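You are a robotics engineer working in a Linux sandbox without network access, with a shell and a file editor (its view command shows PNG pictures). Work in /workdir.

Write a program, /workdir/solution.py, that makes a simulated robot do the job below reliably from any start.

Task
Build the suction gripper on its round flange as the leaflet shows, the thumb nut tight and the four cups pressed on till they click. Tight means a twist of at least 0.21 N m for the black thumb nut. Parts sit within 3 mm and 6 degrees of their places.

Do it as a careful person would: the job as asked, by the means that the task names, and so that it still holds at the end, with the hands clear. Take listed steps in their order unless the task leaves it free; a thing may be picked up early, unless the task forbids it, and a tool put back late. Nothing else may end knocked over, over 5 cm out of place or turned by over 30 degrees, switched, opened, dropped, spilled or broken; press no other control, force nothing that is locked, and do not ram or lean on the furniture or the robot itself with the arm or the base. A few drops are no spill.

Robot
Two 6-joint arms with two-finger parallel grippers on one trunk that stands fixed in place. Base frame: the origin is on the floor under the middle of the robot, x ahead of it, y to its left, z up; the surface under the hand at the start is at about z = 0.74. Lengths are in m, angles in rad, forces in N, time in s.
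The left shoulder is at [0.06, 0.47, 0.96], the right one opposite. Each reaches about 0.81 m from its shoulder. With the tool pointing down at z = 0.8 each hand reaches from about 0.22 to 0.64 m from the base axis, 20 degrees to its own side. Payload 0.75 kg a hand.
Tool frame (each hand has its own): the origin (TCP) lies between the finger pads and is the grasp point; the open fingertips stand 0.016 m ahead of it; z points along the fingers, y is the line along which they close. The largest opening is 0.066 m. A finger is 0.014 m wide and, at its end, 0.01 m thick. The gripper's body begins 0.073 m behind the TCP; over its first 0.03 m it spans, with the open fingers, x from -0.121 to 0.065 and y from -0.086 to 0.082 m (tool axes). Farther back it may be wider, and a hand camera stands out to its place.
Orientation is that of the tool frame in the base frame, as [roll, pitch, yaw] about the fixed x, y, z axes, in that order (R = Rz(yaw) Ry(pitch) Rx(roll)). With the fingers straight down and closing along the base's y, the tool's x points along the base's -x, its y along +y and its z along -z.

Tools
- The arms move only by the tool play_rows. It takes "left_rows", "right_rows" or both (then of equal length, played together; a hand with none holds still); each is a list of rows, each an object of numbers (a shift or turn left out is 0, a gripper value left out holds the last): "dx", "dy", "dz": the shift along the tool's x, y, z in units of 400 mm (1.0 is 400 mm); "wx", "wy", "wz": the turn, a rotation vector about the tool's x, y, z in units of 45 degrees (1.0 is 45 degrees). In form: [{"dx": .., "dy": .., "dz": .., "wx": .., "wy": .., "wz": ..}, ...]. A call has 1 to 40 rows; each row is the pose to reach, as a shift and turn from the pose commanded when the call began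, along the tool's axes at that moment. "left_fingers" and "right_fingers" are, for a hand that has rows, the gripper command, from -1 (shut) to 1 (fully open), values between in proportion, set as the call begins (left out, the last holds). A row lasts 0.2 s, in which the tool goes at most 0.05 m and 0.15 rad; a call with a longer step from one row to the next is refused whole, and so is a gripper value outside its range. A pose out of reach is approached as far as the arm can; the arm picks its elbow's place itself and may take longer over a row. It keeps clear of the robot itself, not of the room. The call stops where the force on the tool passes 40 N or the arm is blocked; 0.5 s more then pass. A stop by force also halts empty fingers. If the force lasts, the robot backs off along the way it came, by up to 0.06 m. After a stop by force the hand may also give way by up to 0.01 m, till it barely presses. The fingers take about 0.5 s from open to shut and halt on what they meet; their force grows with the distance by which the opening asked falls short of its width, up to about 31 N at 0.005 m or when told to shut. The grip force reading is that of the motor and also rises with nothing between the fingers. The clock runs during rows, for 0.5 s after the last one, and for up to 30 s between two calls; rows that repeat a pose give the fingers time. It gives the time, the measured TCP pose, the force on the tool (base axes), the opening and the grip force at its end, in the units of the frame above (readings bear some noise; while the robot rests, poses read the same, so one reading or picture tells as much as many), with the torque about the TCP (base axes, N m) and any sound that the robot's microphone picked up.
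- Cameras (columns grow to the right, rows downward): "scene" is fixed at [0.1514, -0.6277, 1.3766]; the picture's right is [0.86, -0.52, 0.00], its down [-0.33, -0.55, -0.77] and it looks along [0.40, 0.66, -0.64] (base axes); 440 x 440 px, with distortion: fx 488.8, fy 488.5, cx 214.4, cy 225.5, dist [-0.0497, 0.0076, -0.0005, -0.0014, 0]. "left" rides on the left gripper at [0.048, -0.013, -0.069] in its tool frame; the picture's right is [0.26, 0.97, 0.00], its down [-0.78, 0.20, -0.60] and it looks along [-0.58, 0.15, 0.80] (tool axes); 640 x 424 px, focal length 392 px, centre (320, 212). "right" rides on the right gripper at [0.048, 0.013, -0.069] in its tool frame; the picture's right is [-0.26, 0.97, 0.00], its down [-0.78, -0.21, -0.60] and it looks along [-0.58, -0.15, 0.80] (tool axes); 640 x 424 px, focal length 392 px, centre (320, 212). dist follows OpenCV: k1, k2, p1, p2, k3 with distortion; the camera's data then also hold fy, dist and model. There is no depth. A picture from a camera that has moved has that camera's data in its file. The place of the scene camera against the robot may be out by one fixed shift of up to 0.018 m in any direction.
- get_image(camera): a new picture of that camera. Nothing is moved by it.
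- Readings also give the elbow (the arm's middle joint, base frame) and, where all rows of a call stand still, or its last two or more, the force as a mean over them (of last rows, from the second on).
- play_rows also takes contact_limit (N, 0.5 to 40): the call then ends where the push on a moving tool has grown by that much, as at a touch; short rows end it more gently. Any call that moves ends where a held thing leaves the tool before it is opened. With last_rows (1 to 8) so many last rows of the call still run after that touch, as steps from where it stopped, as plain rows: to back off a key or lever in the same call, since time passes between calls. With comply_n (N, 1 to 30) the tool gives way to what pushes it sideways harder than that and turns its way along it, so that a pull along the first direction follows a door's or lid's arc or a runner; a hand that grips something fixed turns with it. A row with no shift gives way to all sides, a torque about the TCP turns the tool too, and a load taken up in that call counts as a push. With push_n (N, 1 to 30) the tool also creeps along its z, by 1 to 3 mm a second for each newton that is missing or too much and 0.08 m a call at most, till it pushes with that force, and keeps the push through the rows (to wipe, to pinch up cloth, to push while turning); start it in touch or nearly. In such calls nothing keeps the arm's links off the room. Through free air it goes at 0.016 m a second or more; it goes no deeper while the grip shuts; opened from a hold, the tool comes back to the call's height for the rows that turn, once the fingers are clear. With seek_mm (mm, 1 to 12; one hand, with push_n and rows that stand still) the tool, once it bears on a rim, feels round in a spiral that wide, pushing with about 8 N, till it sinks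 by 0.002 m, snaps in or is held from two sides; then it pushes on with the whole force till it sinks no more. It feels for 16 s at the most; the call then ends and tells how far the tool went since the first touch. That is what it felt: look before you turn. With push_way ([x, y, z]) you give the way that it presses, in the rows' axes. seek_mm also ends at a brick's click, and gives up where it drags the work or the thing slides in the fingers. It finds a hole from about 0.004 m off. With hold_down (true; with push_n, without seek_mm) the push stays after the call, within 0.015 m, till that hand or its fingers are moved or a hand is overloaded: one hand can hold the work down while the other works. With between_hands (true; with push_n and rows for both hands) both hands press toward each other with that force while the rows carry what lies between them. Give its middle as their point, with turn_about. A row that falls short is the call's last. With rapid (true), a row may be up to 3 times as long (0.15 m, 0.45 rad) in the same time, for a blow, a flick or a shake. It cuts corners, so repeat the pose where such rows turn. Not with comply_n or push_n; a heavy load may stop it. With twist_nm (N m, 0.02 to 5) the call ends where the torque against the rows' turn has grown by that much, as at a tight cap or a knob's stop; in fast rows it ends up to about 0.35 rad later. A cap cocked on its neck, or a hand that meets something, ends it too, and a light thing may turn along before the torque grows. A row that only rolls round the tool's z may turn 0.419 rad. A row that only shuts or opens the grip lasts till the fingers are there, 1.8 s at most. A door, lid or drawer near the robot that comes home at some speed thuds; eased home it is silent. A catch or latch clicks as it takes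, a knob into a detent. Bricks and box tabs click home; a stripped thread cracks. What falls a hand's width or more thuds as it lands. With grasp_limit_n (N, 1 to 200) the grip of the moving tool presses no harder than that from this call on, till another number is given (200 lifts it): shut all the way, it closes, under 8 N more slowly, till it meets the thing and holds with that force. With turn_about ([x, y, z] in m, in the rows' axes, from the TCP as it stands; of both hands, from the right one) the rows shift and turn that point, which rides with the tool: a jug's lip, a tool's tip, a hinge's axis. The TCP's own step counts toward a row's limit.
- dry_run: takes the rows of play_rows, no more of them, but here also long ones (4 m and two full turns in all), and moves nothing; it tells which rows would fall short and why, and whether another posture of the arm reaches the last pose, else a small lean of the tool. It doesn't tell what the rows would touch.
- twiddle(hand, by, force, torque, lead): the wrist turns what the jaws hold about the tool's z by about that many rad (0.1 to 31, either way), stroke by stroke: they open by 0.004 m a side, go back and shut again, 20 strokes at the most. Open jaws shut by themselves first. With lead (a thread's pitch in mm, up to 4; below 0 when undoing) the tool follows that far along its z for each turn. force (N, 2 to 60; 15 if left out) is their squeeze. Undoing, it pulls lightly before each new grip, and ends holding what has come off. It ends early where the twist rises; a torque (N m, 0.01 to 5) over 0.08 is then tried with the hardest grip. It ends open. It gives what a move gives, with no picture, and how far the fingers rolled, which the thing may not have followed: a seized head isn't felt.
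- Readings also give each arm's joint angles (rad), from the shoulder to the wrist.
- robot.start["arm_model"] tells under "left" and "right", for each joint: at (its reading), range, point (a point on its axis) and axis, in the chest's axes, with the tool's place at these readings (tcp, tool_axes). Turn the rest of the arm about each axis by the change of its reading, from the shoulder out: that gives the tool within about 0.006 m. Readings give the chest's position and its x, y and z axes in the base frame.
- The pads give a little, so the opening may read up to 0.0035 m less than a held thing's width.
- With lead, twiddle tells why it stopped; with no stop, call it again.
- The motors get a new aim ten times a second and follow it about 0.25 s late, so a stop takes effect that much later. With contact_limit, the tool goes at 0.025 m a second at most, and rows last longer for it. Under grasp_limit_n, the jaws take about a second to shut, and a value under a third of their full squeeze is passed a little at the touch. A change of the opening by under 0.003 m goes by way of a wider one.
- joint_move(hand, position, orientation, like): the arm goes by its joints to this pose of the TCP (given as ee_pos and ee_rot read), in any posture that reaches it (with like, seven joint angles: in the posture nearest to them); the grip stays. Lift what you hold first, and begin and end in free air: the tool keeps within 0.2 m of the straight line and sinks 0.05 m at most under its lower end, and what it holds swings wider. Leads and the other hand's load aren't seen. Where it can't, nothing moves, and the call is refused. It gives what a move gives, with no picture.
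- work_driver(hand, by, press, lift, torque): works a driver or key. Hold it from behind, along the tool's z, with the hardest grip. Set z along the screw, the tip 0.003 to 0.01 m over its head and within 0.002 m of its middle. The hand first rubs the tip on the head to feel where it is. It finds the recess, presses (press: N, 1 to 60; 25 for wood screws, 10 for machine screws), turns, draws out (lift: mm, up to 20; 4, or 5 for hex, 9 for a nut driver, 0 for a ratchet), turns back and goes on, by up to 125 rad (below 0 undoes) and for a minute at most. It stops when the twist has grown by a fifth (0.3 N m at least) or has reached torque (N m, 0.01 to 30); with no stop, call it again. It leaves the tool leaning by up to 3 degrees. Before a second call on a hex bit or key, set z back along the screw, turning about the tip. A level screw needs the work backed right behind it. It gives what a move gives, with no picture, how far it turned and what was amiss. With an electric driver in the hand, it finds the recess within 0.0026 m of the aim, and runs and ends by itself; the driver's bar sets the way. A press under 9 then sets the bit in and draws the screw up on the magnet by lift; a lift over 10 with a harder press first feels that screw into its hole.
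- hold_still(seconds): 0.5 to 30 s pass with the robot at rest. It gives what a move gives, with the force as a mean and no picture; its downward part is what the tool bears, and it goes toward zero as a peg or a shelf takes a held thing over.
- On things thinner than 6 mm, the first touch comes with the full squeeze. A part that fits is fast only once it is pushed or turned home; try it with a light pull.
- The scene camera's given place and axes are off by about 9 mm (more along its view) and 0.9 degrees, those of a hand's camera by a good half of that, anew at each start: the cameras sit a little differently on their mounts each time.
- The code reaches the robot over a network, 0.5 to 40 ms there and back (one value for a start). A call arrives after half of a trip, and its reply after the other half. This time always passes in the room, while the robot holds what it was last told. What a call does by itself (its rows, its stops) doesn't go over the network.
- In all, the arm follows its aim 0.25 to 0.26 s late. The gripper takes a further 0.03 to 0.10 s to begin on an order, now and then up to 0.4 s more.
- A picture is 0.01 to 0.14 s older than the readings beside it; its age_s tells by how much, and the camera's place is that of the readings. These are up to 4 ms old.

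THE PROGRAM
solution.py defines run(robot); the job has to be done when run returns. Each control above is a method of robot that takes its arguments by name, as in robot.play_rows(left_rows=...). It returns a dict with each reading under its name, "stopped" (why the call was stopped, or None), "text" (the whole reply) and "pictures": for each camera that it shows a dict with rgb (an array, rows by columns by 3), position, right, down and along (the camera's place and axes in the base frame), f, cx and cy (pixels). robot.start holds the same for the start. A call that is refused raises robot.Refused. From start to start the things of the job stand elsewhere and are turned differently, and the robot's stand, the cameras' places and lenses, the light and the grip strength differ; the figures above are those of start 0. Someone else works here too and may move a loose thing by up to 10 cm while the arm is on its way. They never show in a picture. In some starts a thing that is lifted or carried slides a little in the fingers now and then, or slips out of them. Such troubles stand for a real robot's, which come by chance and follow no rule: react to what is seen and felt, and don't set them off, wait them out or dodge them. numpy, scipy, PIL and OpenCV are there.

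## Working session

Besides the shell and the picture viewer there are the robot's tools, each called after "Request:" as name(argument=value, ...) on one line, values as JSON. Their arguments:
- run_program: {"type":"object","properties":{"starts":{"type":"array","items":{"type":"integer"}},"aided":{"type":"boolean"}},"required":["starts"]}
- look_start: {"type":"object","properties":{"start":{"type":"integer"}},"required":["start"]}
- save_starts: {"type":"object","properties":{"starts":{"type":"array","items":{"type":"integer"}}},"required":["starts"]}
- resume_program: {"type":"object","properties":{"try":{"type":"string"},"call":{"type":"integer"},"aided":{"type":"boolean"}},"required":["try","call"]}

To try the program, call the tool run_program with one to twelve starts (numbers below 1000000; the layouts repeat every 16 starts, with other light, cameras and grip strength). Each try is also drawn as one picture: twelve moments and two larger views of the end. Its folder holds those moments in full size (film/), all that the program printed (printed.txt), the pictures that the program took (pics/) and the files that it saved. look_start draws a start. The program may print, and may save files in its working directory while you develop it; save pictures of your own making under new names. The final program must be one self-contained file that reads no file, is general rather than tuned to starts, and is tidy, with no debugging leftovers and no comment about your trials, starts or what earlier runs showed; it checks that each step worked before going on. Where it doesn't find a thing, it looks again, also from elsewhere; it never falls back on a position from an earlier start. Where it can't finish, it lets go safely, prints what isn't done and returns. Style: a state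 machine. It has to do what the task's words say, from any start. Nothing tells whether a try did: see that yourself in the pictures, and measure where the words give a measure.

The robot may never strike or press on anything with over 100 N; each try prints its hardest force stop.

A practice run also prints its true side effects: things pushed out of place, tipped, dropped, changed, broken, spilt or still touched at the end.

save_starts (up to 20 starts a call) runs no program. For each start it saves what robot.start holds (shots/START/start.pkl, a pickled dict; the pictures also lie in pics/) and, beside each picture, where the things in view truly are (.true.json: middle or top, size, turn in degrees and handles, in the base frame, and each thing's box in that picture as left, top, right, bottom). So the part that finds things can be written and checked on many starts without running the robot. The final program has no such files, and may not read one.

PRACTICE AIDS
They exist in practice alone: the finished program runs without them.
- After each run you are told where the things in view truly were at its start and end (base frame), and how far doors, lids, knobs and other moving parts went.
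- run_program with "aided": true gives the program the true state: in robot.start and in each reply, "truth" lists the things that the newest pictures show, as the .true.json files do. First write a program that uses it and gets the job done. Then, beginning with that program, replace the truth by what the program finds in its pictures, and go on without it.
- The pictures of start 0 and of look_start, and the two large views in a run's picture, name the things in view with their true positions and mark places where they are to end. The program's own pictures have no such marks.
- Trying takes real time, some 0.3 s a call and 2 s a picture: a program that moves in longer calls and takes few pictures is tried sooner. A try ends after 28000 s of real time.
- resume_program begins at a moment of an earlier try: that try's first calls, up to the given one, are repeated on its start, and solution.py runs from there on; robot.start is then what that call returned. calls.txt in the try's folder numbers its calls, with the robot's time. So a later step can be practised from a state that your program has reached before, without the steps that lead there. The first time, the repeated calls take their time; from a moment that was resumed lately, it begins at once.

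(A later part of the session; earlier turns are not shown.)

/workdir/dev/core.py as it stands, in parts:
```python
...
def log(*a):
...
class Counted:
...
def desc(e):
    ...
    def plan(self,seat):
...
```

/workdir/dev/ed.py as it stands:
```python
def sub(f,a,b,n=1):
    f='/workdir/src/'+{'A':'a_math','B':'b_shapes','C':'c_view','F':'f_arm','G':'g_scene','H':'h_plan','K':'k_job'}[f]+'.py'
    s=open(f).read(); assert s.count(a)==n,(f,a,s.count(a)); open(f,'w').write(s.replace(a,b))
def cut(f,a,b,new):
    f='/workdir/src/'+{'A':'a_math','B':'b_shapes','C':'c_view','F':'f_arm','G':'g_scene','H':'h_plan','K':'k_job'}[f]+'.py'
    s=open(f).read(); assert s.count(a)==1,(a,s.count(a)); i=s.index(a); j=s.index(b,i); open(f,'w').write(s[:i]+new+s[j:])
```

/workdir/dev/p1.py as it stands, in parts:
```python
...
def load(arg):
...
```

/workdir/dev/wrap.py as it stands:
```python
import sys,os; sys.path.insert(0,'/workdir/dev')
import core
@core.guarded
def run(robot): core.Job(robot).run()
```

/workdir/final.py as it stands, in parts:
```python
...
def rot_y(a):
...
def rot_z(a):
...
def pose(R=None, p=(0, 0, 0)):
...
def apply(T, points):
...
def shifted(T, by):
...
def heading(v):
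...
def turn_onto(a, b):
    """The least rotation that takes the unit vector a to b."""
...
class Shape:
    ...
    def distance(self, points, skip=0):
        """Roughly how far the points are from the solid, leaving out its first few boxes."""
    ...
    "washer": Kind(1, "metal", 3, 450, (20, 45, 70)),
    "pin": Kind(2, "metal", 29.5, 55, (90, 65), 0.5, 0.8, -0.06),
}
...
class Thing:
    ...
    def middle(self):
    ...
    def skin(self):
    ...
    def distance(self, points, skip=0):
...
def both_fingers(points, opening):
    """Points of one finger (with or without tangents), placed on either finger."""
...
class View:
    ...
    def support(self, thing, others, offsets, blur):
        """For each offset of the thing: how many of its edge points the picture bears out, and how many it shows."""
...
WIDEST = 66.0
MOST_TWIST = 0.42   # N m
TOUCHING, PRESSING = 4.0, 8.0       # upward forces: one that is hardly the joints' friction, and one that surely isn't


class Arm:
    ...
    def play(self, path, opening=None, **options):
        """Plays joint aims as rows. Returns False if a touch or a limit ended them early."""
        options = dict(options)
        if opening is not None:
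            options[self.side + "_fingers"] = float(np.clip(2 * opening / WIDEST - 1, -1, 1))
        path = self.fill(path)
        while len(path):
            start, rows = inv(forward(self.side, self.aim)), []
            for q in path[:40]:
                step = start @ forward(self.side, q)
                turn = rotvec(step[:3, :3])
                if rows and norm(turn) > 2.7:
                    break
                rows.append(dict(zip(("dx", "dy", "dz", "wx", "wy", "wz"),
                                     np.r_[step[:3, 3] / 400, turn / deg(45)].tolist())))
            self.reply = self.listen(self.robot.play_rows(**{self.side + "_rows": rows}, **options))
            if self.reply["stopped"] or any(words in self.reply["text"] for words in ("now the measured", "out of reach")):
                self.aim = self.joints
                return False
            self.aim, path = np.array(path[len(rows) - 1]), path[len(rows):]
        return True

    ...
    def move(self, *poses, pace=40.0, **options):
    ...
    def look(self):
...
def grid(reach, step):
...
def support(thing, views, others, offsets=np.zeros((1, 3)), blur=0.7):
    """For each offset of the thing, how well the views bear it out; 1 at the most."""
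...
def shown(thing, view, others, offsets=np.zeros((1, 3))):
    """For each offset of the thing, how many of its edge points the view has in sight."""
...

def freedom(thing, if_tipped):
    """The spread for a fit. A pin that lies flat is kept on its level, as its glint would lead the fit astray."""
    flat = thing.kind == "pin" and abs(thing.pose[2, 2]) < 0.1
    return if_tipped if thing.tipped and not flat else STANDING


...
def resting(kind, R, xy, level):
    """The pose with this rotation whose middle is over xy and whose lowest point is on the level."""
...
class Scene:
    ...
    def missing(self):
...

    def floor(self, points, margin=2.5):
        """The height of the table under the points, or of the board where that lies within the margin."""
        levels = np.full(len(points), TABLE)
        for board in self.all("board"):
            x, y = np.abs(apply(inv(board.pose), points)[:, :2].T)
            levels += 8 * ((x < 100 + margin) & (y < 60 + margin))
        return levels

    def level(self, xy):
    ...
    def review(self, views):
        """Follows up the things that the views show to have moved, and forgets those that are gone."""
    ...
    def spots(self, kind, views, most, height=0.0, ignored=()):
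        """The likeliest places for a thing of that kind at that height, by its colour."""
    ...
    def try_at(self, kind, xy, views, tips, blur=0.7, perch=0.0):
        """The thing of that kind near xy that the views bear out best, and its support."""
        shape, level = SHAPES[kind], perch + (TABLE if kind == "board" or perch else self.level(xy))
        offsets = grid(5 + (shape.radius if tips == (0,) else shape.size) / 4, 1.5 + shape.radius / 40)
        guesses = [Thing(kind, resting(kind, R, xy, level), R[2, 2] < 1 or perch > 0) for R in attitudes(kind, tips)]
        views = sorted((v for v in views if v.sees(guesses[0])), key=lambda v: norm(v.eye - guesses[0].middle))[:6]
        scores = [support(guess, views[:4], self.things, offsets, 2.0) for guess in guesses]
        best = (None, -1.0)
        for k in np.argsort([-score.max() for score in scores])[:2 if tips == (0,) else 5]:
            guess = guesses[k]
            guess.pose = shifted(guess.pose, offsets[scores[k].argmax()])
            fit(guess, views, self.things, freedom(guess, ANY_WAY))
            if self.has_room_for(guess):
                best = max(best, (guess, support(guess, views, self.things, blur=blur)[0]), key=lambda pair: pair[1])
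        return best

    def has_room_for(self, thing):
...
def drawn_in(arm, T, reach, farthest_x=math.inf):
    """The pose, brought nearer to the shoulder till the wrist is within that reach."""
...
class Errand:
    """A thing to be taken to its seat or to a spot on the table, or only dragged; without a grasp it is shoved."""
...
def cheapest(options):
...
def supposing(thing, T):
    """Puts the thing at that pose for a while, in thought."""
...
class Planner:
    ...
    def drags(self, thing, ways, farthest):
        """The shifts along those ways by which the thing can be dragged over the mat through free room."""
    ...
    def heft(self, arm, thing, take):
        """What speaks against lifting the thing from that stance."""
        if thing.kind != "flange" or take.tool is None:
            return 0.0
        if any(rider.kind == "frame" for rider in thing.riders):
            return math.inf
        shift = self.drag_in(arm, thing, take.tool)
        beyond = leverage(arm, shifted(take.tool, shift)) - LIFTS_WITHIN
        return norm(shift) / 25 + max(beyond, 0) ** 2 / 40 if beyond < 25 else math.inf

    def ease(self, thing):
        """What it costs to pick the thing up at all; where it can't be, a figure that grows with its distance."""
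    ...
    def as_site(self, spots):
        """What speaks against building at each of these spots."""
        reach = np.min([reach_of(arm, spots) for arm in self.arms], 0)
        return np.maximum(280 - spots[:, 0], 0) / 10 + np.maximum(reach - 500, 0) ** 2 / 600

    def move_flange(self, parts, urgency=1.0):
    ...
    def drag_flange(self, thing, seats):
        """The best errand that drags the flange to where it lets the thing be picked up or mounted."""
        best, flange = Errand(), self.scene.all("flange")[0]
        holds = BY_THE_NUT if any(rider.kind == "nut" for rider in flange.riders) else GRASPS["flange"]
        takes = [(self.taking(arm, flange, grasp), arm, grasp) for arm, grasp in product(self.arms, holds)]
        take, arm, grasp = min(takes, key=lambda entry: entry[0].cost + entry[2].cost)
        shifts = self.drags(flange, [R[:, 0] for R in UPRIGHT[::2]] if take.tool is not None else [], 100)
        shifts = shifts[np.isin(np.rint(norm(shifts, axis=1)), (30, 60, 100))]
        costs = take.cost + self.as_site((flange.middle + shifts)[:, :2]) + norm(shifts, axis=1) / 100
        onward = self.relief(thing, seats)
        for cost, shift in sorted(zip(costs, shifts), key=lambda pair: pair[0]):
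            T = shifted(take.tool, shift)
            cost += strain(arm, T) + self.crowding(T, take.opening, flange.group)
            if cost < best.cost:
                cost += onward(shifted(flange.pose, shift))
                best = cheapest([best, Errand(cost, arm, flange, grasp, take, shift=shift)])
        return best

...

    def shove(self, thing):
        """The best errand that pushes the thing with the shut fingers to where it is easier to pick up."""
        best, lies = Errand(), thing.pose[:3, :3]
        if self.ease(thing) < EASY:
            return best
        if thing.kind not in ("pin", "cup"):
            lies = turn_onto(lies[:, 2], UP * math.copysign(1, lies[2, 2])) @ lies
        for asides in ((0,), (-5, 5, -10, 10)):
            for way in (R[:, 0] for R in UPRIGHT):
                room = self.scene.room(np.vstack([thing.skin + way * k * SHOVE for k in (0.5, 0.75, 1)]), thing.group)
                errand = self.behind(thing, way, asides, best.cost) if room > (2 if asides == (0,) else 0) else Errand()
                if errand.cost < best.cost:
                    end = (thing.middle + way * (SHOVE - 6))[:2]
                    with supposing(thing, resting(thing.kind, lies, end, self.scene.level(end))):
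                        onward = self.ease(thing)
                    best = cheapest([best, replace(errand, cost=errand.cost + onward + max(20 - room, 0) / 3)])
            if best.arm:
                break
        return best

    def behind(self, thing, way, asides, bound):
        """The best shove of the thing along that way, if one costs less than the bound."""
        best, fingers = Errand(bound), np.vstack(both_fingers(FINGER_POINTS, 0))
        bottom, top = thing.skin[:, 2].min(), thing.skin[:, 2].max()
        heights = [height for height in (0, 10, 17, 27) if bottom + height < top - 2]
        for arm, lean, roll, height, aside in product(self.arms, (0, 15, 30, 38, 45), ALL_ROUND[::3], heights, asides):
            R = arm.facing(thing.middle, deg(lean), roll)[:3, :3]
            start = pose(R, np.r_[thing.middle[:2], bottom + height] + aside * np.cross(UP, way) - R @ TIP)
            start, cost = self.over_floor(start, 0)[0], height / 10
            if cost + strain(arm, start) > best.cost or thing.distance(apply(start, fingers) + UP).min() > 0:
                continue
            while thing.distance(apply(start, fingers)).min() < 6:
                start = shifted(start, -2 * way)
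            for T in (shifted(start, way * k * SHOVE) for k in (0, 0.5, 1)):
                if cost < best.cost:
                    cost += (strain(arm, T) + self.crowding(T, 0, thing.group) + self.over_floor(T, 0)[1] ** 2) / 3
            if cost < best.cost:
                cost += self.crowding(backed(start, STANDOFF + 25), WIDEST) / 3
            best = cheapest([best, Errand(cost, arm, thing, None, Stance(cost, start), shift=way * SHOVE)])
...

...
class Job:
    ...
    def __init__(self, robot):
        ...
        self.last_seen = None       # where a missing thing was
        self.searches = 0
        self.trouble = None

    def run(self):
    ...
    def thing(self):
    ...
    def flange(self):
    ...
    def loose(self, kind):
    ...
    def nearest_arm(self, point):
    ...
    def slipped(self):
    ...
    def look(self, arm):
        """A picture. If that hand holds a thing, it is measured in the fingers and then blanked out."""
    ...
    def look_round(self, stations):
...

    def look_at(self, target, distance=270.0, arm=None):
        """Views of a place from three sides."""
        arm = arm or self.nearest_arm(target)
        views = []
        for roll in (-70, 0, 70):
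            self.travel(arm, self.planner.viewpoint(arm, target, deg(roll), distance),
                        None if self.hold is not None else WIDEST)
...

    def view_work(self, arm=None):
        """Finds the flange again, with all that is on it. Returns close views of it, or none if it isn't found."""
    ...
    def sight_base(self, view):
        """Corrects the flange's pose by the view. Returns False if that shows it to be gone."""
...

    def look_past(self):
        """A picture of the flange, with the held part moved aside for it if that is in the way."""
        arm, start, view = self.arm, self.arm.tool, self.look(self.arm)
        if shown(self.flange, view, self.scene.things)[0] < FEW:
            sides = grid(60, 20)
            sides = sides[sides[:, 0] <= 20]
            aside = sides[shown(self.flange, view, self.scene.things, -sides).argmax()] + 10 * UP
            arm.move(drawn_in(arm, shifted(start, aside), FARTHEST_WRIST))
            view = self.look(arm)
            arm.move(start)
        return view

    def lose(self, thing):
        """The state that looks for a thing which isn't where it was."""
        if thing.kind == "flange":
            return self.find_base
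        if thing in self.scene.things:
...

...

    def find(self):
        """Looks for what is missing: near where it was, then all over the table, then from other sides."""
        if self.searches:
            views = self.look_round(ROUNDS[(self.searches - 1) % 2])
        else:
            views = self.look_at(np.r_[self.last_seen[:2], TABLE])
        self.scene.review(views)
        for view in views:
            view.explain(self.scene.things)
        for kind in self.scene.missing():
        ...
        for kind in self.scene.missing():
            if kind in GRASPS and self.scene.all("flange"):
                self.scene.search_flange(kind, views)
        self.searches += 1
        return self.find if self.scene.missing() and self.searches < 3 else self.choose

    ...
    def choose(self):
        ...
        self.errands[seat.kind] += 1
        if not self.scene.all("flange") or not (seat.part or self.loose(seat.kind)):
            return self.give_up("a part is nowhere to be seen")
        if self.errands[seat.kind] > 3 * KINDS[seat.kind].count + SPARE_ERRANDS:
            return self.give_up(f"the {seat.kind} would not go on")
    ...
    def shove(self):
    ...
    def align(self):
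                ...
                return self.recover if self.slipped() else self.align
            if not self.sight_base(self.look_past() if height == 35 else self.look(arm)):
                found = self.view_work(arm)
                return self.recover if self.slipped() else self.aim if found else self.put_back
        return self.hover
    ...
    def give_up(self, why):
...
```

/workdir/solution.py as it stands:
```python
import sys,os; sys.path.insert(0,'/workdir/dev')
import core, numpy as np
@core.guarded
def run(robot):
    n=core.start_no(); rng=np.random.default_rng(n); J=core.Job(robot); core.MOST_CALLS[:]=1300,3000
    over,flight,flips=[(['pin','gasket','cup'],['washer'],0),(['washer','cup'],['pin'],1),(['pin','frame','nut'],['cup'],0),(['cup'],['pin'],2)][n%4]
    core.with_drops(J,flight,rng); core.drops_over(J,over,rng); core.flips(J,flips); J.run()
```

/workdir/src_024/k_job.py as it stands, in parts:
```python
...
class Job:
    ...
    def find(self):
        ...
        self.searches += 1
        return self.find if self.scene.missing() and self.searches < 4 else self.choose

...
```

```bash
cd /workdir; cp -r src src_030; cd dev; cat > _e.py <<'EOF'
from ed import *
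sub('F','''            if self.reply["stopped"] or any(words in self.reply["text"] for words in ("now the measured", "out of reach")):
''','''            if self.reply["stopped"] or any(words in self.reply["text"] for words in CUT_SHORT):
''')
sub('F','''MOST_TWIST = 0.42   # N m
''','''MOST_TWIST = 0.42   # N m
CUT_SHORT = ("now the measured", "out of reach")    # words of a reply whose rows were not played as they were given
''')
sub('G','''def freedom(thing, if_tipped):
    """The spread for a fit. A pin that lies flat is kept on its level, as its glint would lead the fit astray."""
    flat = thing.kind == "pin" and abs(thing.pose[2, 2]) < 0.1
    return if_tipped if thing.tipped and not flat else STANDING
''','''def lies_flat(thing):
    return thing.kind == "pin" and abs(thing.pose[2, 2]) < 0.1


def freedom(thing, if_tipped):
    """The spread for a fit. A pin that lies flat is kept on its level, as its glint would lead the fit astray."""
    return if_tipped if thing.tipped and not lies_flat(thing) else STANDING
''')
sub('G','''                best = max(best, (guess, support(guess, views, self.things, blur=blur)[0]), key=lambda pair: pair[1])
        return best
''','''                best = max(best, (guess, self.credit(guess, views, blur)), key=lambda pair: pair[1])
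        return best

    def credit(self, guess, views, blur):
        """The support for a guess. A tipped pin's is weighed: glints can look like one, and a flat one is faint."""
        score = support(guess, views, self.things, blur=blur)[0]
        if guess.kind != "pin" or not guess.tipped:
            return score
        if sum(shown(guess, view, self.things)[0] > 12 for view in views) < 2:
            score *= 0.6
        return score + (0.08 if lies_flat(guess) else -0.12 * (abs(guess.pose[2, 2]) < 0.98))
''')
sub('B','(90, 65), 0.5, 0.8, -0.06),','(90, 65), 0.5, 0.8, 0.0),')
sub('G','''    def floor(self, points, margin=2.5):
''','''    def strays(self):
        """The loose things that lie on the flange or on what is mounted there."""
        work = [member for flange in self.all("flange") for member in flange.group]
        return [thing for thing in self.things if thing not in work and thing.skin[:, 2].min() > TABLE + 4
                and any(member.distance(thing.skin).min() < 4 for member in work)]

    def floor(self, points, margin=2.5):
''')
sub('H','''        if any(rider.kind == "frame" for rider in thing.riders):
            return math.inf
''','''        if any(rider.kind == "frame" for rider in thing.riders) or self.scene.strays():
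            return math.inf
''')
sub('H','''        shifts = self.drags(flange, [R[:, 0] for R in UPRIGHT[::2]] if take.tool is not None else [], 100)
''','''        free = take.tool is not None and not self.scene.strays()
        shifts = self.drags(flange, [R[:, 0] for R in UPRIGHT[::2]] if free else [], 100)
''')
sub('H','''        return np.maximum(280 - spots[:, 0], 0) / 10 + np.maximum(reach - 500, 0) ** 2 / 600
''','''        return np.maximum(320 - spots[:, 0], 0) / 15 + np.maximum(reach - 500, 0) ** 2 / 600
''')
sub('K','''    def look_at(self, target, distance=270.0, arm=None):
        """Views of a place from three sides."""
        arm = arm or self.nearest_arm(target)
        views = []
        for roll in (-70, 0, 70):
''','''    def look_at(self, target, distance=270.0, arm=None, rolls=(-70, 0, 70)):
        """Views of a place from several sides."""
        arm = arm or self.nearest_arm(target)
        views = []
        for roll in rolls:
''')
cut('K','''    def find(self):
''','''        self.scene.review(views)
''','''    def find(self):
        """Looks for what is missing: near where it was, round the flange, all over the table, from other sides."""
        if self.searches == 0:
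            views = self.look_at(np.r_[self.last_seen[:2], TABLE])
        elif self.searches == 1:
            views = self.look_at(self.flange.middle, 200.0, rolls=(-130, -45, 45, 130))
        else:
            views = self.look_round(ROUNDS[self.searches % 2])
''')
sub('K','''self.scene.missing() and self.searches < 3 else''','''self.scene.missing() and self.searches < 4 else''')
sub('K','''            if kind in GRASPS and self.scene.all("flange"):
''','''            if kind in GRASPS:
''')
sub('K','''        if not self.scene.all("flange") or not (seat.part or self.loose(seat.kind)):
            return self.give_up("a part is nowhere to be seen")
''','''        if not self.scene.all("flange"):
            return self.give_up("the flange is nowhere to be seen")
        if not (seat.part or self.loose(seat.kind)):
            self.sought[seat.kind] += 1
            self.searches = 1
            return self.find if self.sought[seat.kind] < 3 else self.give_up(f"no {seat.kind} is to be seen")
''')
sub('K','''        self.searches = 0
        self.trouble = None
''','''        self.searches = 0           # how far the search for it has got
        self.sought = Counter()     # how often a search was begun anew for each kind of part
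        self.trouble = None
''')
cut('K','''    def look_past(self):
''','''    def lose(self, thing):
''','''    def look_past(self):
        """A picture of the flange, with the held part moved aside for it if that is in the way."""
        arm, start, view = self.arm, self.arm.tool, self.look(self.arm)
        if shown(self.flange, view, self.scene.things)[0] < FEW:
            sides = grid(60, 20)
            sides = sides[(sides[:, 0] <= 20) & (sides[:, 0] >= min(280 - start[0, 3], 0))]
            in_sight = np.minimum(shown(self.flange, view, self.scene.things, -sides), 2.5 * FEW)
            aside = sides[(in_sight - norm(sides, axis=1) / 4).argmax()] + 10 * UP
            log('  aside', aside, in_sight.max())  # dev
            arm.move(drawn_in(arm, shifted(start, aside), FARTHEST_WRIST))
            if not self.slipped():
                view = self.look(arm)
                arm.move(start)
        return view

''')
sub('K','''            if not self.sight_base(self.look_past() if height == 35 else self.look(arm)):
                found = self.view_work(arm)
''','''            view = self.look_past() if height == 35 else self.look(arm)
            if self.slipped():
                return self.recover
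            if not self.sight_base(view):
                found = self.view_work(arm)
''')
EOF
python3 _e.py; cat p4.py; cat p1.py; grep -h aside ../runs/02[789]_start*/log.txt ../runs/030*/log.txt | sort | uniq -c | sort -rn | head -20; ls ../runs | tail -30
```

```text
# offline: righting of one lying part. p4.py kind tip n
from p1 import *
kind,tip,n=sys.argv[1],float(sys.argv[2]),int(sys.argv[3])
J0={'nut':('029_start121',None),'pin':('029_start127',2),'cup':('029_start122',None)}[kind]
run=J0[0]
for k in range(40):
    J=load(f'{run}:{k}')
    if next(s for s in J.seats if not s.fast).kind==kind and J.moves[J.flange]+(kind!='pin'): break
for seed in range(n):
    rng=np.random.default_rng(seed); J=load(f'{run}:{k}'); S=J.scene
    t=J.loose(kind)[0]; S.things=[o for o in S.things if o.kind!=kind or o is t or o in J.flange.riders]
    while 1:
        xy=rng.uniform((240,-350),(560,350)); t.pose=resting(kind,rot_z(rng.uniform(0,6.3))@rot_y(deg(tip)),xy,S.level(xy)); t.tipped=True
        if S.room(t.skin,[t])>0.5: break
    print('==',seed,xy.round(),'heading %.0f'%math.degrees(heading(t.pose[:3,2])),'room %.0f'%S.room(t.skin,[t]))
    seat=next(s for s in J.seats if not s.fast)
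    for _ in range(6):
        t0=time.time(); e=J.plan(seat); print('  ',desc(e),'%.0fs'%(time.time()-t0))
        if e.cost==math.inf or e.seat: break
        u=e.thing; J.moves[u]+=1
        if e.grasp and e.shift is not None: T=shifted(u.pose,e.shift)
        elif e.grasp:
            T=e.left
            if lean_of(T)>.5 and u.kind in('cup','nut'): T=resting(u.kind,rot_z(heading(T[:3,2]))@rot_y(deg({'cup':70,'nut':90}[u.kind])),e.spot,TABLE)
        else: T=resting(u.kind,u.pose[:3,:3],u.middle[:2]+e.shift[:2]*.85,TABLE)
        u.put(T); u.tipped=lean_of(T)>.05
# offline: play the plan on a surveyed scene (N), on true places (tN) or on a dumped job (RUN:n)
from core import *
import sys,time
LOG[0]=sys.stdout if os.environ.get('V') else None
def load(arg):
    if ':' in arg:
        J=load_job(*arg.split(':'))
        for a in J.arms.values(): a.load=0
        return J
    st=16 if arg[0]=='t' else int(arg)
    S,V=pickle.load(open(f'/workdir/dev/scene{st}.pkl','rb'))
    for t in S.things: t.riders=[]
    S.glaring=[]; S.map_heights(V)
    if arg[0]=='t':
        S.things=true_things(truth_of(int(arg[1:]))); S.heights[:,60:255]=0; S.heights[80:540,255:270]=0; S.open[80:540,40:270]=True
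        for a in S.arms.values(): a.errors[:]=0
    J=Job.__new__(Job); J.scene=S; J.arms=S.arms; J.planner=Planner(S); J.seats=leaflet(); J.moves=Counter(); return J
def play(J,most=30):
    S,P,fl=J.scene,J.planner,J.flange
    for n in range(most):
        seat=next((s for s in J.seats if not s.part),None)
        if not seat: break
        t0=time.time(); e=J.plan(seat)
        if e.cost>5 or not e.seat: print('  ',seat.kind,desc(e),'%.0fs'%(time.time()-t0))
        if e.cost==math.inf:
            t=J.loose(seat.kind)[0]; seat.part=t; t.put(P.seat_pose(seat)); fl.riders.append(t); continue
        t=e.thing
        if e.seat: e.seat.part=t; t.put(P.seat_pose(e.seat)); fl.riders.append(t); continue
        J.moves[t]+=1
        if e.grasp and e.shift is not None: T=shifted(t.pose,e.shift)
        elif e.grasp:
            T=e.left
            if t.kind=='cup' and lean_of(T)>.5: T=resting('cup',rot_z(heading(T[:3,2]))@rot_y(deg(70)),e.spot,TABLE)
        else:
            R=t.pose[:3,:3]; R=R if t.kind in('pin','cup') else turn_onto(R[:,2],UP*np.sign(R[2,2]))@R
            T=resting(t.kind,R,t.middle[:2]+e.shift[:2]*.85,TABLE)
        t.put(T)
if __name__=='__main__':
  for arg in sys.argv[1:]: print('==',arg); play(load(arg))
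     12   aside [-20. -60.  10.]
      9   aside [-60. -20.  10.]
      8   aside [20. 60. 10.]
      7   aside [-60.   0.  10.]
      6   aside [-60.  20.  10.]
      5   aside [-40.  40.  10.]
      5   aside [-20.  60.  10.]
      3   aside [-40. -40.  10.]
      3   aside [ 20. -60.  10.]
      3   aside [ 0. 60. 10.]
      2   aside [ 20. -40.  10.]
      1   aside [-20. -40.  10.]
      1   aside [  0. -60.  10.]
027_start89
027_start90
027_start91
027_start92
027_start93
027_start94
028_start100
028_start111
028_start97
028_start98
029_start112
029_start113
029_start114
029_start115
029_start117
029_start119
029_start120
029_start121
029_start122
029_start124
029_start125
029_start127
030_start1008
030_start1009
030_start1010
030_start1011
030_start1012
030_start1013
030_start1014
030_start1015
```

```bash
cd /workdir/dev; cat > p5.py <<'EOF'
# offline: planning for a part that lies on the flange. p5.py kind tip n [run]
from p1 import *
kind,tip,n=sys.argv[1],float(sys.argv[2]),int(sys.argv[3]); run=sys.argv[4] if len(sys.argv)>4 else '027_start90'
for k in range(40):
    J=load(f'{run}:{k}')
    if next(s for s in J.seats if not s.fast).kind==kind and J.moves[J.flange]+(kind!='pin'): break
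for seed in range(n):
    rng=np.random.default_rng(seed); J=load(f'{run}:{k}'); S=J.scene; F=J.flange
    t=J.loose(kind)[0]; S.things=[o for o in S.things if o.kind!=kind or o is t or o in F.riders]
    while 1:
        a,r=rng.uniform(0,6.3),rng.uniform(8,48); xy=F.middle[:2]+r*np.array([math.cos(a),math.sin(a)]); R=rot_z(rng.uniform(0,6.3))@rot_y(deg(tip))
        for z in np.arange(90,-1,-.5):
            t.pose=resting(kind,R,xy,TABLE+z); t.tipped=True
            d=np.min([m.distance(t.skin) for m in F.group],0)
            if d.min()<.3: break
        c=t.skin[d<1.2,:2]
        if z>4 and len(c)>2 and cv2.pointPolygonTest(cv2.convexHull(c.astype(np.float32)),tuple(map(float,t.middle[:2])),True)>-1.5: break
    print('==',seed,apply(inv(F.pose),t.middle).round(),'z',z,'heading %.0f'%math.degrees(heading(F.pose[:3,:3].T@t.pose[:3,2])),len(S.strays()),end=' ')
    seat=next(s for s in J.seats if not s.fast)
    t0=time.time(); e=J.plan(seat); print('  ',desc(e),'%.0fs'%(time.time()-t0))
EOF
export OMP_NUM_THREADS=1 OPENBLAS_NUM_THREADS=1; (timeout 550 python3 p5.py pin 90 14 > o0.txt 2>&1 &) ; timeout 250 python3 p5.py washer 0 8; timeout 250 python3 p5.py nut 0 6; cat o0.txt
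```

```text
== 0 [13. 14. 60.] z 57.5 heading 118 1    l washer (352,160) cost 6.7 take 6.7 lean 0 open 10 slant 0 -> seat 1s
== 1 [46.  2. 60.] z 57.5 heading 118 1    l washer (318,171) cost 6.7 take 6.7 lean 0 open 10 slant 0 -> seat 2s
== 2 [ 31. -15.  60.] z 57.5 heading 118 1    l washer (332,189) cost 6.7 take 6.7 lean 0 open 10 slant 0 -> seat 2s
== 3 [-15.  -8.  60.] z 58.0 heading 118 1    l washer (379,184) cost 6.2 take 6.1 lean 0 open 10 slant 0 -> seat 1s
== 4 [-26.  11.  60.] z 58.0 heading 118 1    l washer (391,165) cost 6.1 take 6.1 lean 0 open 10 slant 0 -> seat 1s
== 5 [-13.  38.  12.] z 9.5 heading 118 1    none 16s
== 6 [21.  5. 60.] z 57.5 heading 118 1    l washer (343,169) cost 6.7 take 6.6 lean 0 open 10 slant 0 -> seat 1s
== 7 [-41.   0.  60.] z 58.0 heading 118 1    l washer (405,176) cost 4.9 take 4.9 lean 0 open 16 slant 0 -> seat 1s
== 0 [-41.  -3.  65.] z 57.5 heading 121 1    l nut    (404,179) cost 3.4 take 3.4 lean 0 open 16 slant 0 -> seat 1s
== 1 [46.  2. 66.] z 57.5 heading 121 1    l nut    (318,171) cost 3.3 take 3.3 lean 0 open 10 slant 0 -> seat 1s
== 2 [-27. -16.  65.] z 57.5 heading 121 1    l nut    (391,192) cost 3.4 take 3.4 lean 0 open 16 slant 0 -> seat 1s
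== 3 [ 28. -14.  66.] z 57.5 heading 121 1    l nut    (335,188) cost 3.3 take 3.3 lean 0 open 16 slant 0 -> seat 1s
== 4 [-27.  11.  66.] z 58.0 heading 121 1    l nut    (391,165) cost 2.8 take 2.8 lean 0 open 16 slant 0 -> seat 1s
== 5 [-13.  38.  17.] z 9.5 heading 121 1    l nut    (378,137) cost 13.3 take 8.9 lean 37 open 10 slant 37 -> [465. 280.] 0 4s
Traceback (most recent call last):
  File "/workdir/dev/p5.py", line 5, in <module>
    J=load(f'{run}:{k}')
  File "/workdir/dev/p1.py", line 7, in load
    J=load_job(*arg.split(':'))
  File "/workdir/dev/core.py", line 133, in load_job
    J=pickle.load(gzip.open(f'/workdir/runs/{run}/jobs/{n}.gz')); J.planner.__dict__.setdefault('tried',[]); J.scene.__dict__.setdefault('glaring',[]); return J
                  ~~~~~~~~~^^^^^^^^^^^^^^^^^^^^^^^^^^^^^^^^^^^^
FileNotFoundError: [Errno 2] No such file or directory: '/workdir/runs/027_start90/jobs/18.gz'
```

```bash
cd /workdir/dev; sed -i "s/ and J.moves\[J.flange\]+(kind!='pin'): break/: break/" p5.py; sed -i "s/^    t=J.loose(kind)\[0\]; S.things/    J.moves[F]+=1; t=J.loose(kind)[0]; S.things/" p5.py
export OMP_NUM_THREADS=1 OPENBLAS_NUM_THREADS=1; (timeout 550 python3 p5.py pin 90 14 027_start91 > o0.txt 2>&1 &) ; timeout 250 python3 p5.py pin 90 12;  cat o0.txt
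```

```text
(no output)
```

```bash
cd /workdir/dev; pkill -f p5.py; python3 - <<'EOF'
s=open('p5.py').read()
s=s.replace("        if z>4 and len(c)>2 and","        if z>4 and kind=='pin' and min(m.distance(t.middle[None]-UP*5.5)[0] for m in F.group)<.5 and min(m.distance(t.middle[None]-UP*3)[0] for m in F.group)>0: break\n        if z>4 and len(c)>2 and")
open('p5.py','w').write(s)
EOF
sed -n 60,118p ../src/b_shapes.py
export OMP_NUM_THREADS=1 OPENBLAS_NUM_THREADS=1; (timeout 200 python3 -u p5.py pin 90 14 027_start91 > o0.txt 2>&1 &) ; timeout 200 python3 -u p5.py pin 90 12;  cat o0.txt
```

```text
        return np.concatenate([edges[~self.hides(edges[:, :3], eye)],
                               self.bore[unit(eye - self.bore[:, :3])[:, 2] > 0.6]])

    def hides(self, points, eye, skin=0.06):
        """Which points this solid hides from the eye."""
        p = points.T
        d = eye[:, None] - p + 1e-9
        hidden = np.zeros(len(points), bool)
        if len(self.boxes):
            t0, t1 = (self.boxes[:, ::2, None] + skin - p) / d, (self.boxes[:, 1::2, None] - skin - p) / d
            near, far = np.minimum(t0, t1).max(1), np.maximum(t0, t1).min(1)
            hidden |= (np.maximum(near, 0) < np.minimum(far, 1)).any(0)
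        if len(self.cones):
            x, y, r0, r1, z0, z1 = self.cones.T[:, :, None]
            t0, t1 = (z0 + skin - p[2]) / d[2], (z1 - skin - p[2]) / d[2]
            near, far = np.maximum(np.minimum(t0, t1), 0), np.minimum(np.maximum(t0, t1), 1)
            slope = (r1 - r0) / (z1 - z0)
            x, y, r, dr = p[0] - x, p[1] - y, r0 - skin + slope * (p[2] - z0), slope * d[2]
            a, b, c = d[0] ** 2 + d[1] ** 2 - dr ** 2, x * d[0] + y * d[1] - r * dr, x * x + y * y - r * r
            t = np.array([near, far, np.minimum(np.maximum(-b / (a + 1e-9), near), far)])
            hidden |= ((near < far) & (((a * t + 2 * b) * t + c).min(0) < 0)).any(0)
        return hidden

    def distance(self, points, skip=0):
        """Roughly how far the points are from the solid, leaving out its first few boxes."""
        p = np.ascontiguousarray(points.T)
        low, high = self.boxes[skip:, ::2, None], self.boxes[skip:, 1::2, None]
        to_boxes = (np.maximum(np.maximum(low - p, p - high), 0) ** 2).sum(1)
        x, y, r0, r1, z0, z1 = self.cones.T[:, :, None]
        z = np.minimum(np.maximum(p[2], z0), z1)
        out = np.sqrt((p[0] - x) ** 2 + (p[1] - y) ** 2) - r0 - (r1 - r0) / (z1 - z0) * (z - z0)
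        return np.sqrt(np.vstack([to_boxes, np.maximum(out, 0) ** 2 + (p[2] - z) ** 2]).min(0))


HOLE_X = 27.0       # the pins stand this far to either side of the stud
BLOCK_TOP = 42.0
STUD_TOP = 74.0
BARBS = [(x, y) for x in (-55.0, 55.0) for y in (-34.0, 34.0)]
BOARD_PEGS = [(x, 30.0) for x in (-75.0, -25.0, 25.0, 75.0)]

SHAPES = {
    "flange": Shape(
        [ring(0, 0, 9.6, 51.7, 3.5), outline(-38, 38, -19.9, 19.9, BLOCK_TOP), uprights(-38, 38, -19.9, 19.9, 12, 40)]
        + [ring(x, 0, BLOCK_TOP, 4.2, 1.3) for x in (-HOLE_X, HOLE_X)]
        + [ring(x, y, 11.2, 4.85) for x in (-20, 20) for y in (-36, 36)],
        boxes=[(-38, 38, -19.9, 19.9, 9.6, BLOCK_TOP)],
        cones=[(0, 0, 51.7, 51.7, 0, 9.6), (0, 0, 3.7, 3.7, BLOCK_TOP, STUD_TOP)], period=math.pi),
    "pin": Shape([ring(0, 0, 30, 2.85, 1), ring(0, 0, 29, 3.95, 1.2), ring(0, 0, 1, 3.95), ring(0, 0, 0, 2.85)],
                 cones=[(0, 0, 2.85, 3.95, 0, 1), (0, 0, 3.95, 3.95, 1, 29), (0, 0, 3.95, 2.85, 29, 30)]),
    "gasket": Shape(
        [outline(-37.8, 37.8, -16.8, 16.8, 3.9)] + [ring(x, 0, 3.9, 4.75, 1.5) for x in (-HOLE_X, 0, HOLE_X)],
        boxes=[(-37.8, 37.8, -16.8, 16.8, 0, 3.9)], period=math.pi),
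    "frame": Shape(
        [line((-45, y, 11.3), (45, y, 11.3)) for y in (-15.9, 15.9)]
        + [line((s * 64.8, -45.7, 11.3), (s * 64.8, 45.7, 11.3)) for s in (-1, 1)]
        + [line((s * 45, t * 16, 11.3), (s * 45, t * 45.7, 11.3)) for s in (-1, 1) for t in (-1, 1)]
        + [line((s * 45, t * 45.7, 11.3), (s * 64.8, t * 45.7, 11.3)) for s in (-1, 1) for t in (-1, 1)]
        + [ring(x, 0, 11.3, 4.5, 1.3) for x in (-HOLE_X, 0, HOLE_X)]
        + [ring(x, y, 35.3, 3.4) for x, y in BARBS],
== 0 [12. 14. 46.] z 42.0 heading -166 1    l pin    (354,160) cost 14.6 take 8.3 lean 46 open 16 slant 45 -> seat 11s
== 1 [-19.   7.  46.] z 42.0 heading -28 1    l pin    (385,168) cost 19.9 take 5.6 lean 0 open 10 slant 90 -> [465. 280.] 90 6s
== 2 [  1. -20.  46.] z 42.0 heading 113 1    l pin    (364,194) cost 12.6 take 6.9 lean 39 open 10 slant 52 -> seat 9s
== 3 [-15.  -9.  46.] z 42.0 heading 108 1    none 62s
== 4 [-27.  10.  46.] z 42.0 heading 171 1    l pin    (393,165) cost 19.9 take 5.6 lean 0 open 10 slant 90 -> [465. 280.] 90 8s
== 5 [-13.  38.  14.] z 9.5 heading 5 1    none 52s
== 6 [21.  5. 46.] z 42.0 heading -48 1 == 0 [-16.  10.  46.] z 42.0 heading -68 1    none 40s
== 1 [-9. 45. 13.] z 9.5 heading -31 1    none 11s
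== 2 [20.  4. 46.] z 42.0 heading -149 1    none 46s
== 3 [ 11. -14.  46.] z 42.0 heading -154 1    none 68s
== 4 [-18.  40.  14.] z 9.5 heading 89 1    none 9s
== 5 [-36. -19.  46.] z 42.0 heading 103 1    r pin    (246,10) cost 13.7 take 7.6 lean 39 open 16 slant 52 -> seat 8s
== 6 [-8. 20. 46.] z 42.0 heading 50 1 
```

```bash
cd /workdir/dev; pkill -f p5.py; cat > _e.py <<'EOF'
from ed import *
cut('H','''    def shove(self, thing):
''','''        for arm, lean, roll, height, aside in product''','''    def shove(self, thing):
        """The best errand that pushes the thing with the shut fingers to where it is easier to pick up."""
        best, lies, perched = Errand(), thing.pose[:3, :3], thing in self.scene.strays()
        if self.ease(thing) < EASY:
            return best
        if thing.kind not in ("pin", "cup"):
            lies = turn_onto(lies[:, 2], UP * math.copysign(1, lies[2, 2])) @ lies
        skin, heights = thing.skin + 3 * perched * UP, (3, 10, 17) if perched else (0, 10, 17, 27)
        for asides in ((0,), (-5, 5, -10, 10)):
            for way in (R[:, 0] for R in UPRIGHT):
                end = (thing.middle + way * (SHOVE - 6))[:2]
                room = self.scene.room(np.vstack([skin + way * k * SHOVE for k in (0.5, 0.75, 1)]), thing.group)
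                cost = max(20 - room, 0) / 3 + max(-way[0], 0) * max((420 if perched else 300) - end[0], 0) / 10
                if room <= (2 if asides == (0,) else 0) or cost > best.cost:
                    continue
                errand = self.behind(thing, way, heights, asides, best.cost - cost)
                if errand.arm:
                    with supposing(thing, resting(thing.kind, lies, end, self.scene.level(end))):
                        cost += errand.cost + (EASY if perched else self.ease(thing))
                    best = cheapest([best, replace(errand, cost=cost)])
            if best.arm:
                break
        return best

    def behind(self, thing, way, heights, asides, bound):
        """The best shove of the thing along that way, if one costs less than the bound."""
        best, fingers = Errand(bound), np.vstack(both_fingers(FINGER_POINTS, 0))
        bottom, top = thing.skin[:, 2].min(), thing.skin[:, 2].max()
        heights = [height for height in heights if bottom + height < top - 0.5]
''')
EOF
python3 _e.py
export OMP_NUM_THREADS=1 OPENBLAS_NUM_THREADS=1; (timeout 420 python3 -u p5.py pin 90 10 027_start91 > o0.txt 2>&1 &) ; timeout 420 python3 -u p5.py pin 90 10;  cat o0.txt
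```

```text
== 0 [12. 14. 46.] z 42.0 heading -166 1    l pin    (354,160) cost 14.6 take 8.3 lean 46 open 16 slant 45 -> seat 10s
== 1 [-19.   7.  46.] z 42.0 heading -28 1    l pin    (385,168) cost 19.9 take 5.6 lean 0 open 10 slant 90 -> [465. 280.] 90 7s
== 2 [  1. -20.  46.] z 42.0 heading 113 1    l pin    (364,194) cost 12.6 take 6.9 lean 39 open 10 slant 52 -> seat 7s
== 3 [-15.  -9.  46.] z 42.0 heading 108 1    l pin    (381,183) cost 22.6 take 3.0 lean 0 open 0 slant 0 -> shove [ 20. -35.   0.] 16s
== 4 [-27.  10.  46.] z 42.0 heading 171 1    l pin    (393,165) cost 19.9 take 5.6 lean 0 open 10 slant 90 -> [465. 280.] 90 8s
== 5 [-13.  38.  14.] z 9.5 heading 5 1    l pin    (380,137) cost 23.5 take 3.8 lean 0 open 0 slant 0 -> shove [39. 10.  0.] 12s
== 6 [21.  5. 46.] z 42.0 heading -48 1    l pin    (345,169) cost 22.6 take 2.9 lean 0 open 0 slant 0 -> shove [ 0. 40.  0.] 16s
== 7 [ -3. -20.  46.] z 42.0 heading 134 1    l pin    (369,194) cost 13.8 take 7.5 lean 52 open 10 slant 45 -> seat 8s
== 8 [ 21. -42.  13.] z 9.5 heading -66 1    l pin    (344,216) cost 15.2 take 8.9 lean 45 open 16 slant 45 -> seat 10s
== 9 [-13.  14.  46.] z 42.0 heading 37 1    l pin    (379,161) cost 22.7 take 3.1 lean 0 open 0 slant 0 -> shove [28. 28.  0.] 17s
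== 0 [-16.  10.  46.] z 42.0 heading -68 1    none 31s
== 1 [-9. 45. 13.] z 9.5 heading -31 1    none 9s
== 2 [20.  4. 46.] z 42.0 heading -149 1    l pin    (230,68) cost 23.6 take 3.9 lean 0 open 0 slant 0 -> shove [ 20. -35.   0.] 46s
== 3 [ 11. -14.  46.] z 42.0 heading -154 1    l pin    (246,57) cost 24.0 take 4.4 lean 0 open 0 slant 0 -> shove [ 10. -39.   0.] 22s
== 4 [-18.  40.  14.] z 9.5 heading 89 1 
```

```bash
cd /workdir; pkill -f p5.py; python3 dev/build.py; cp dev/wrap.py solution.py
```

```text
unused: []
undefined: set()
2479 lines
```

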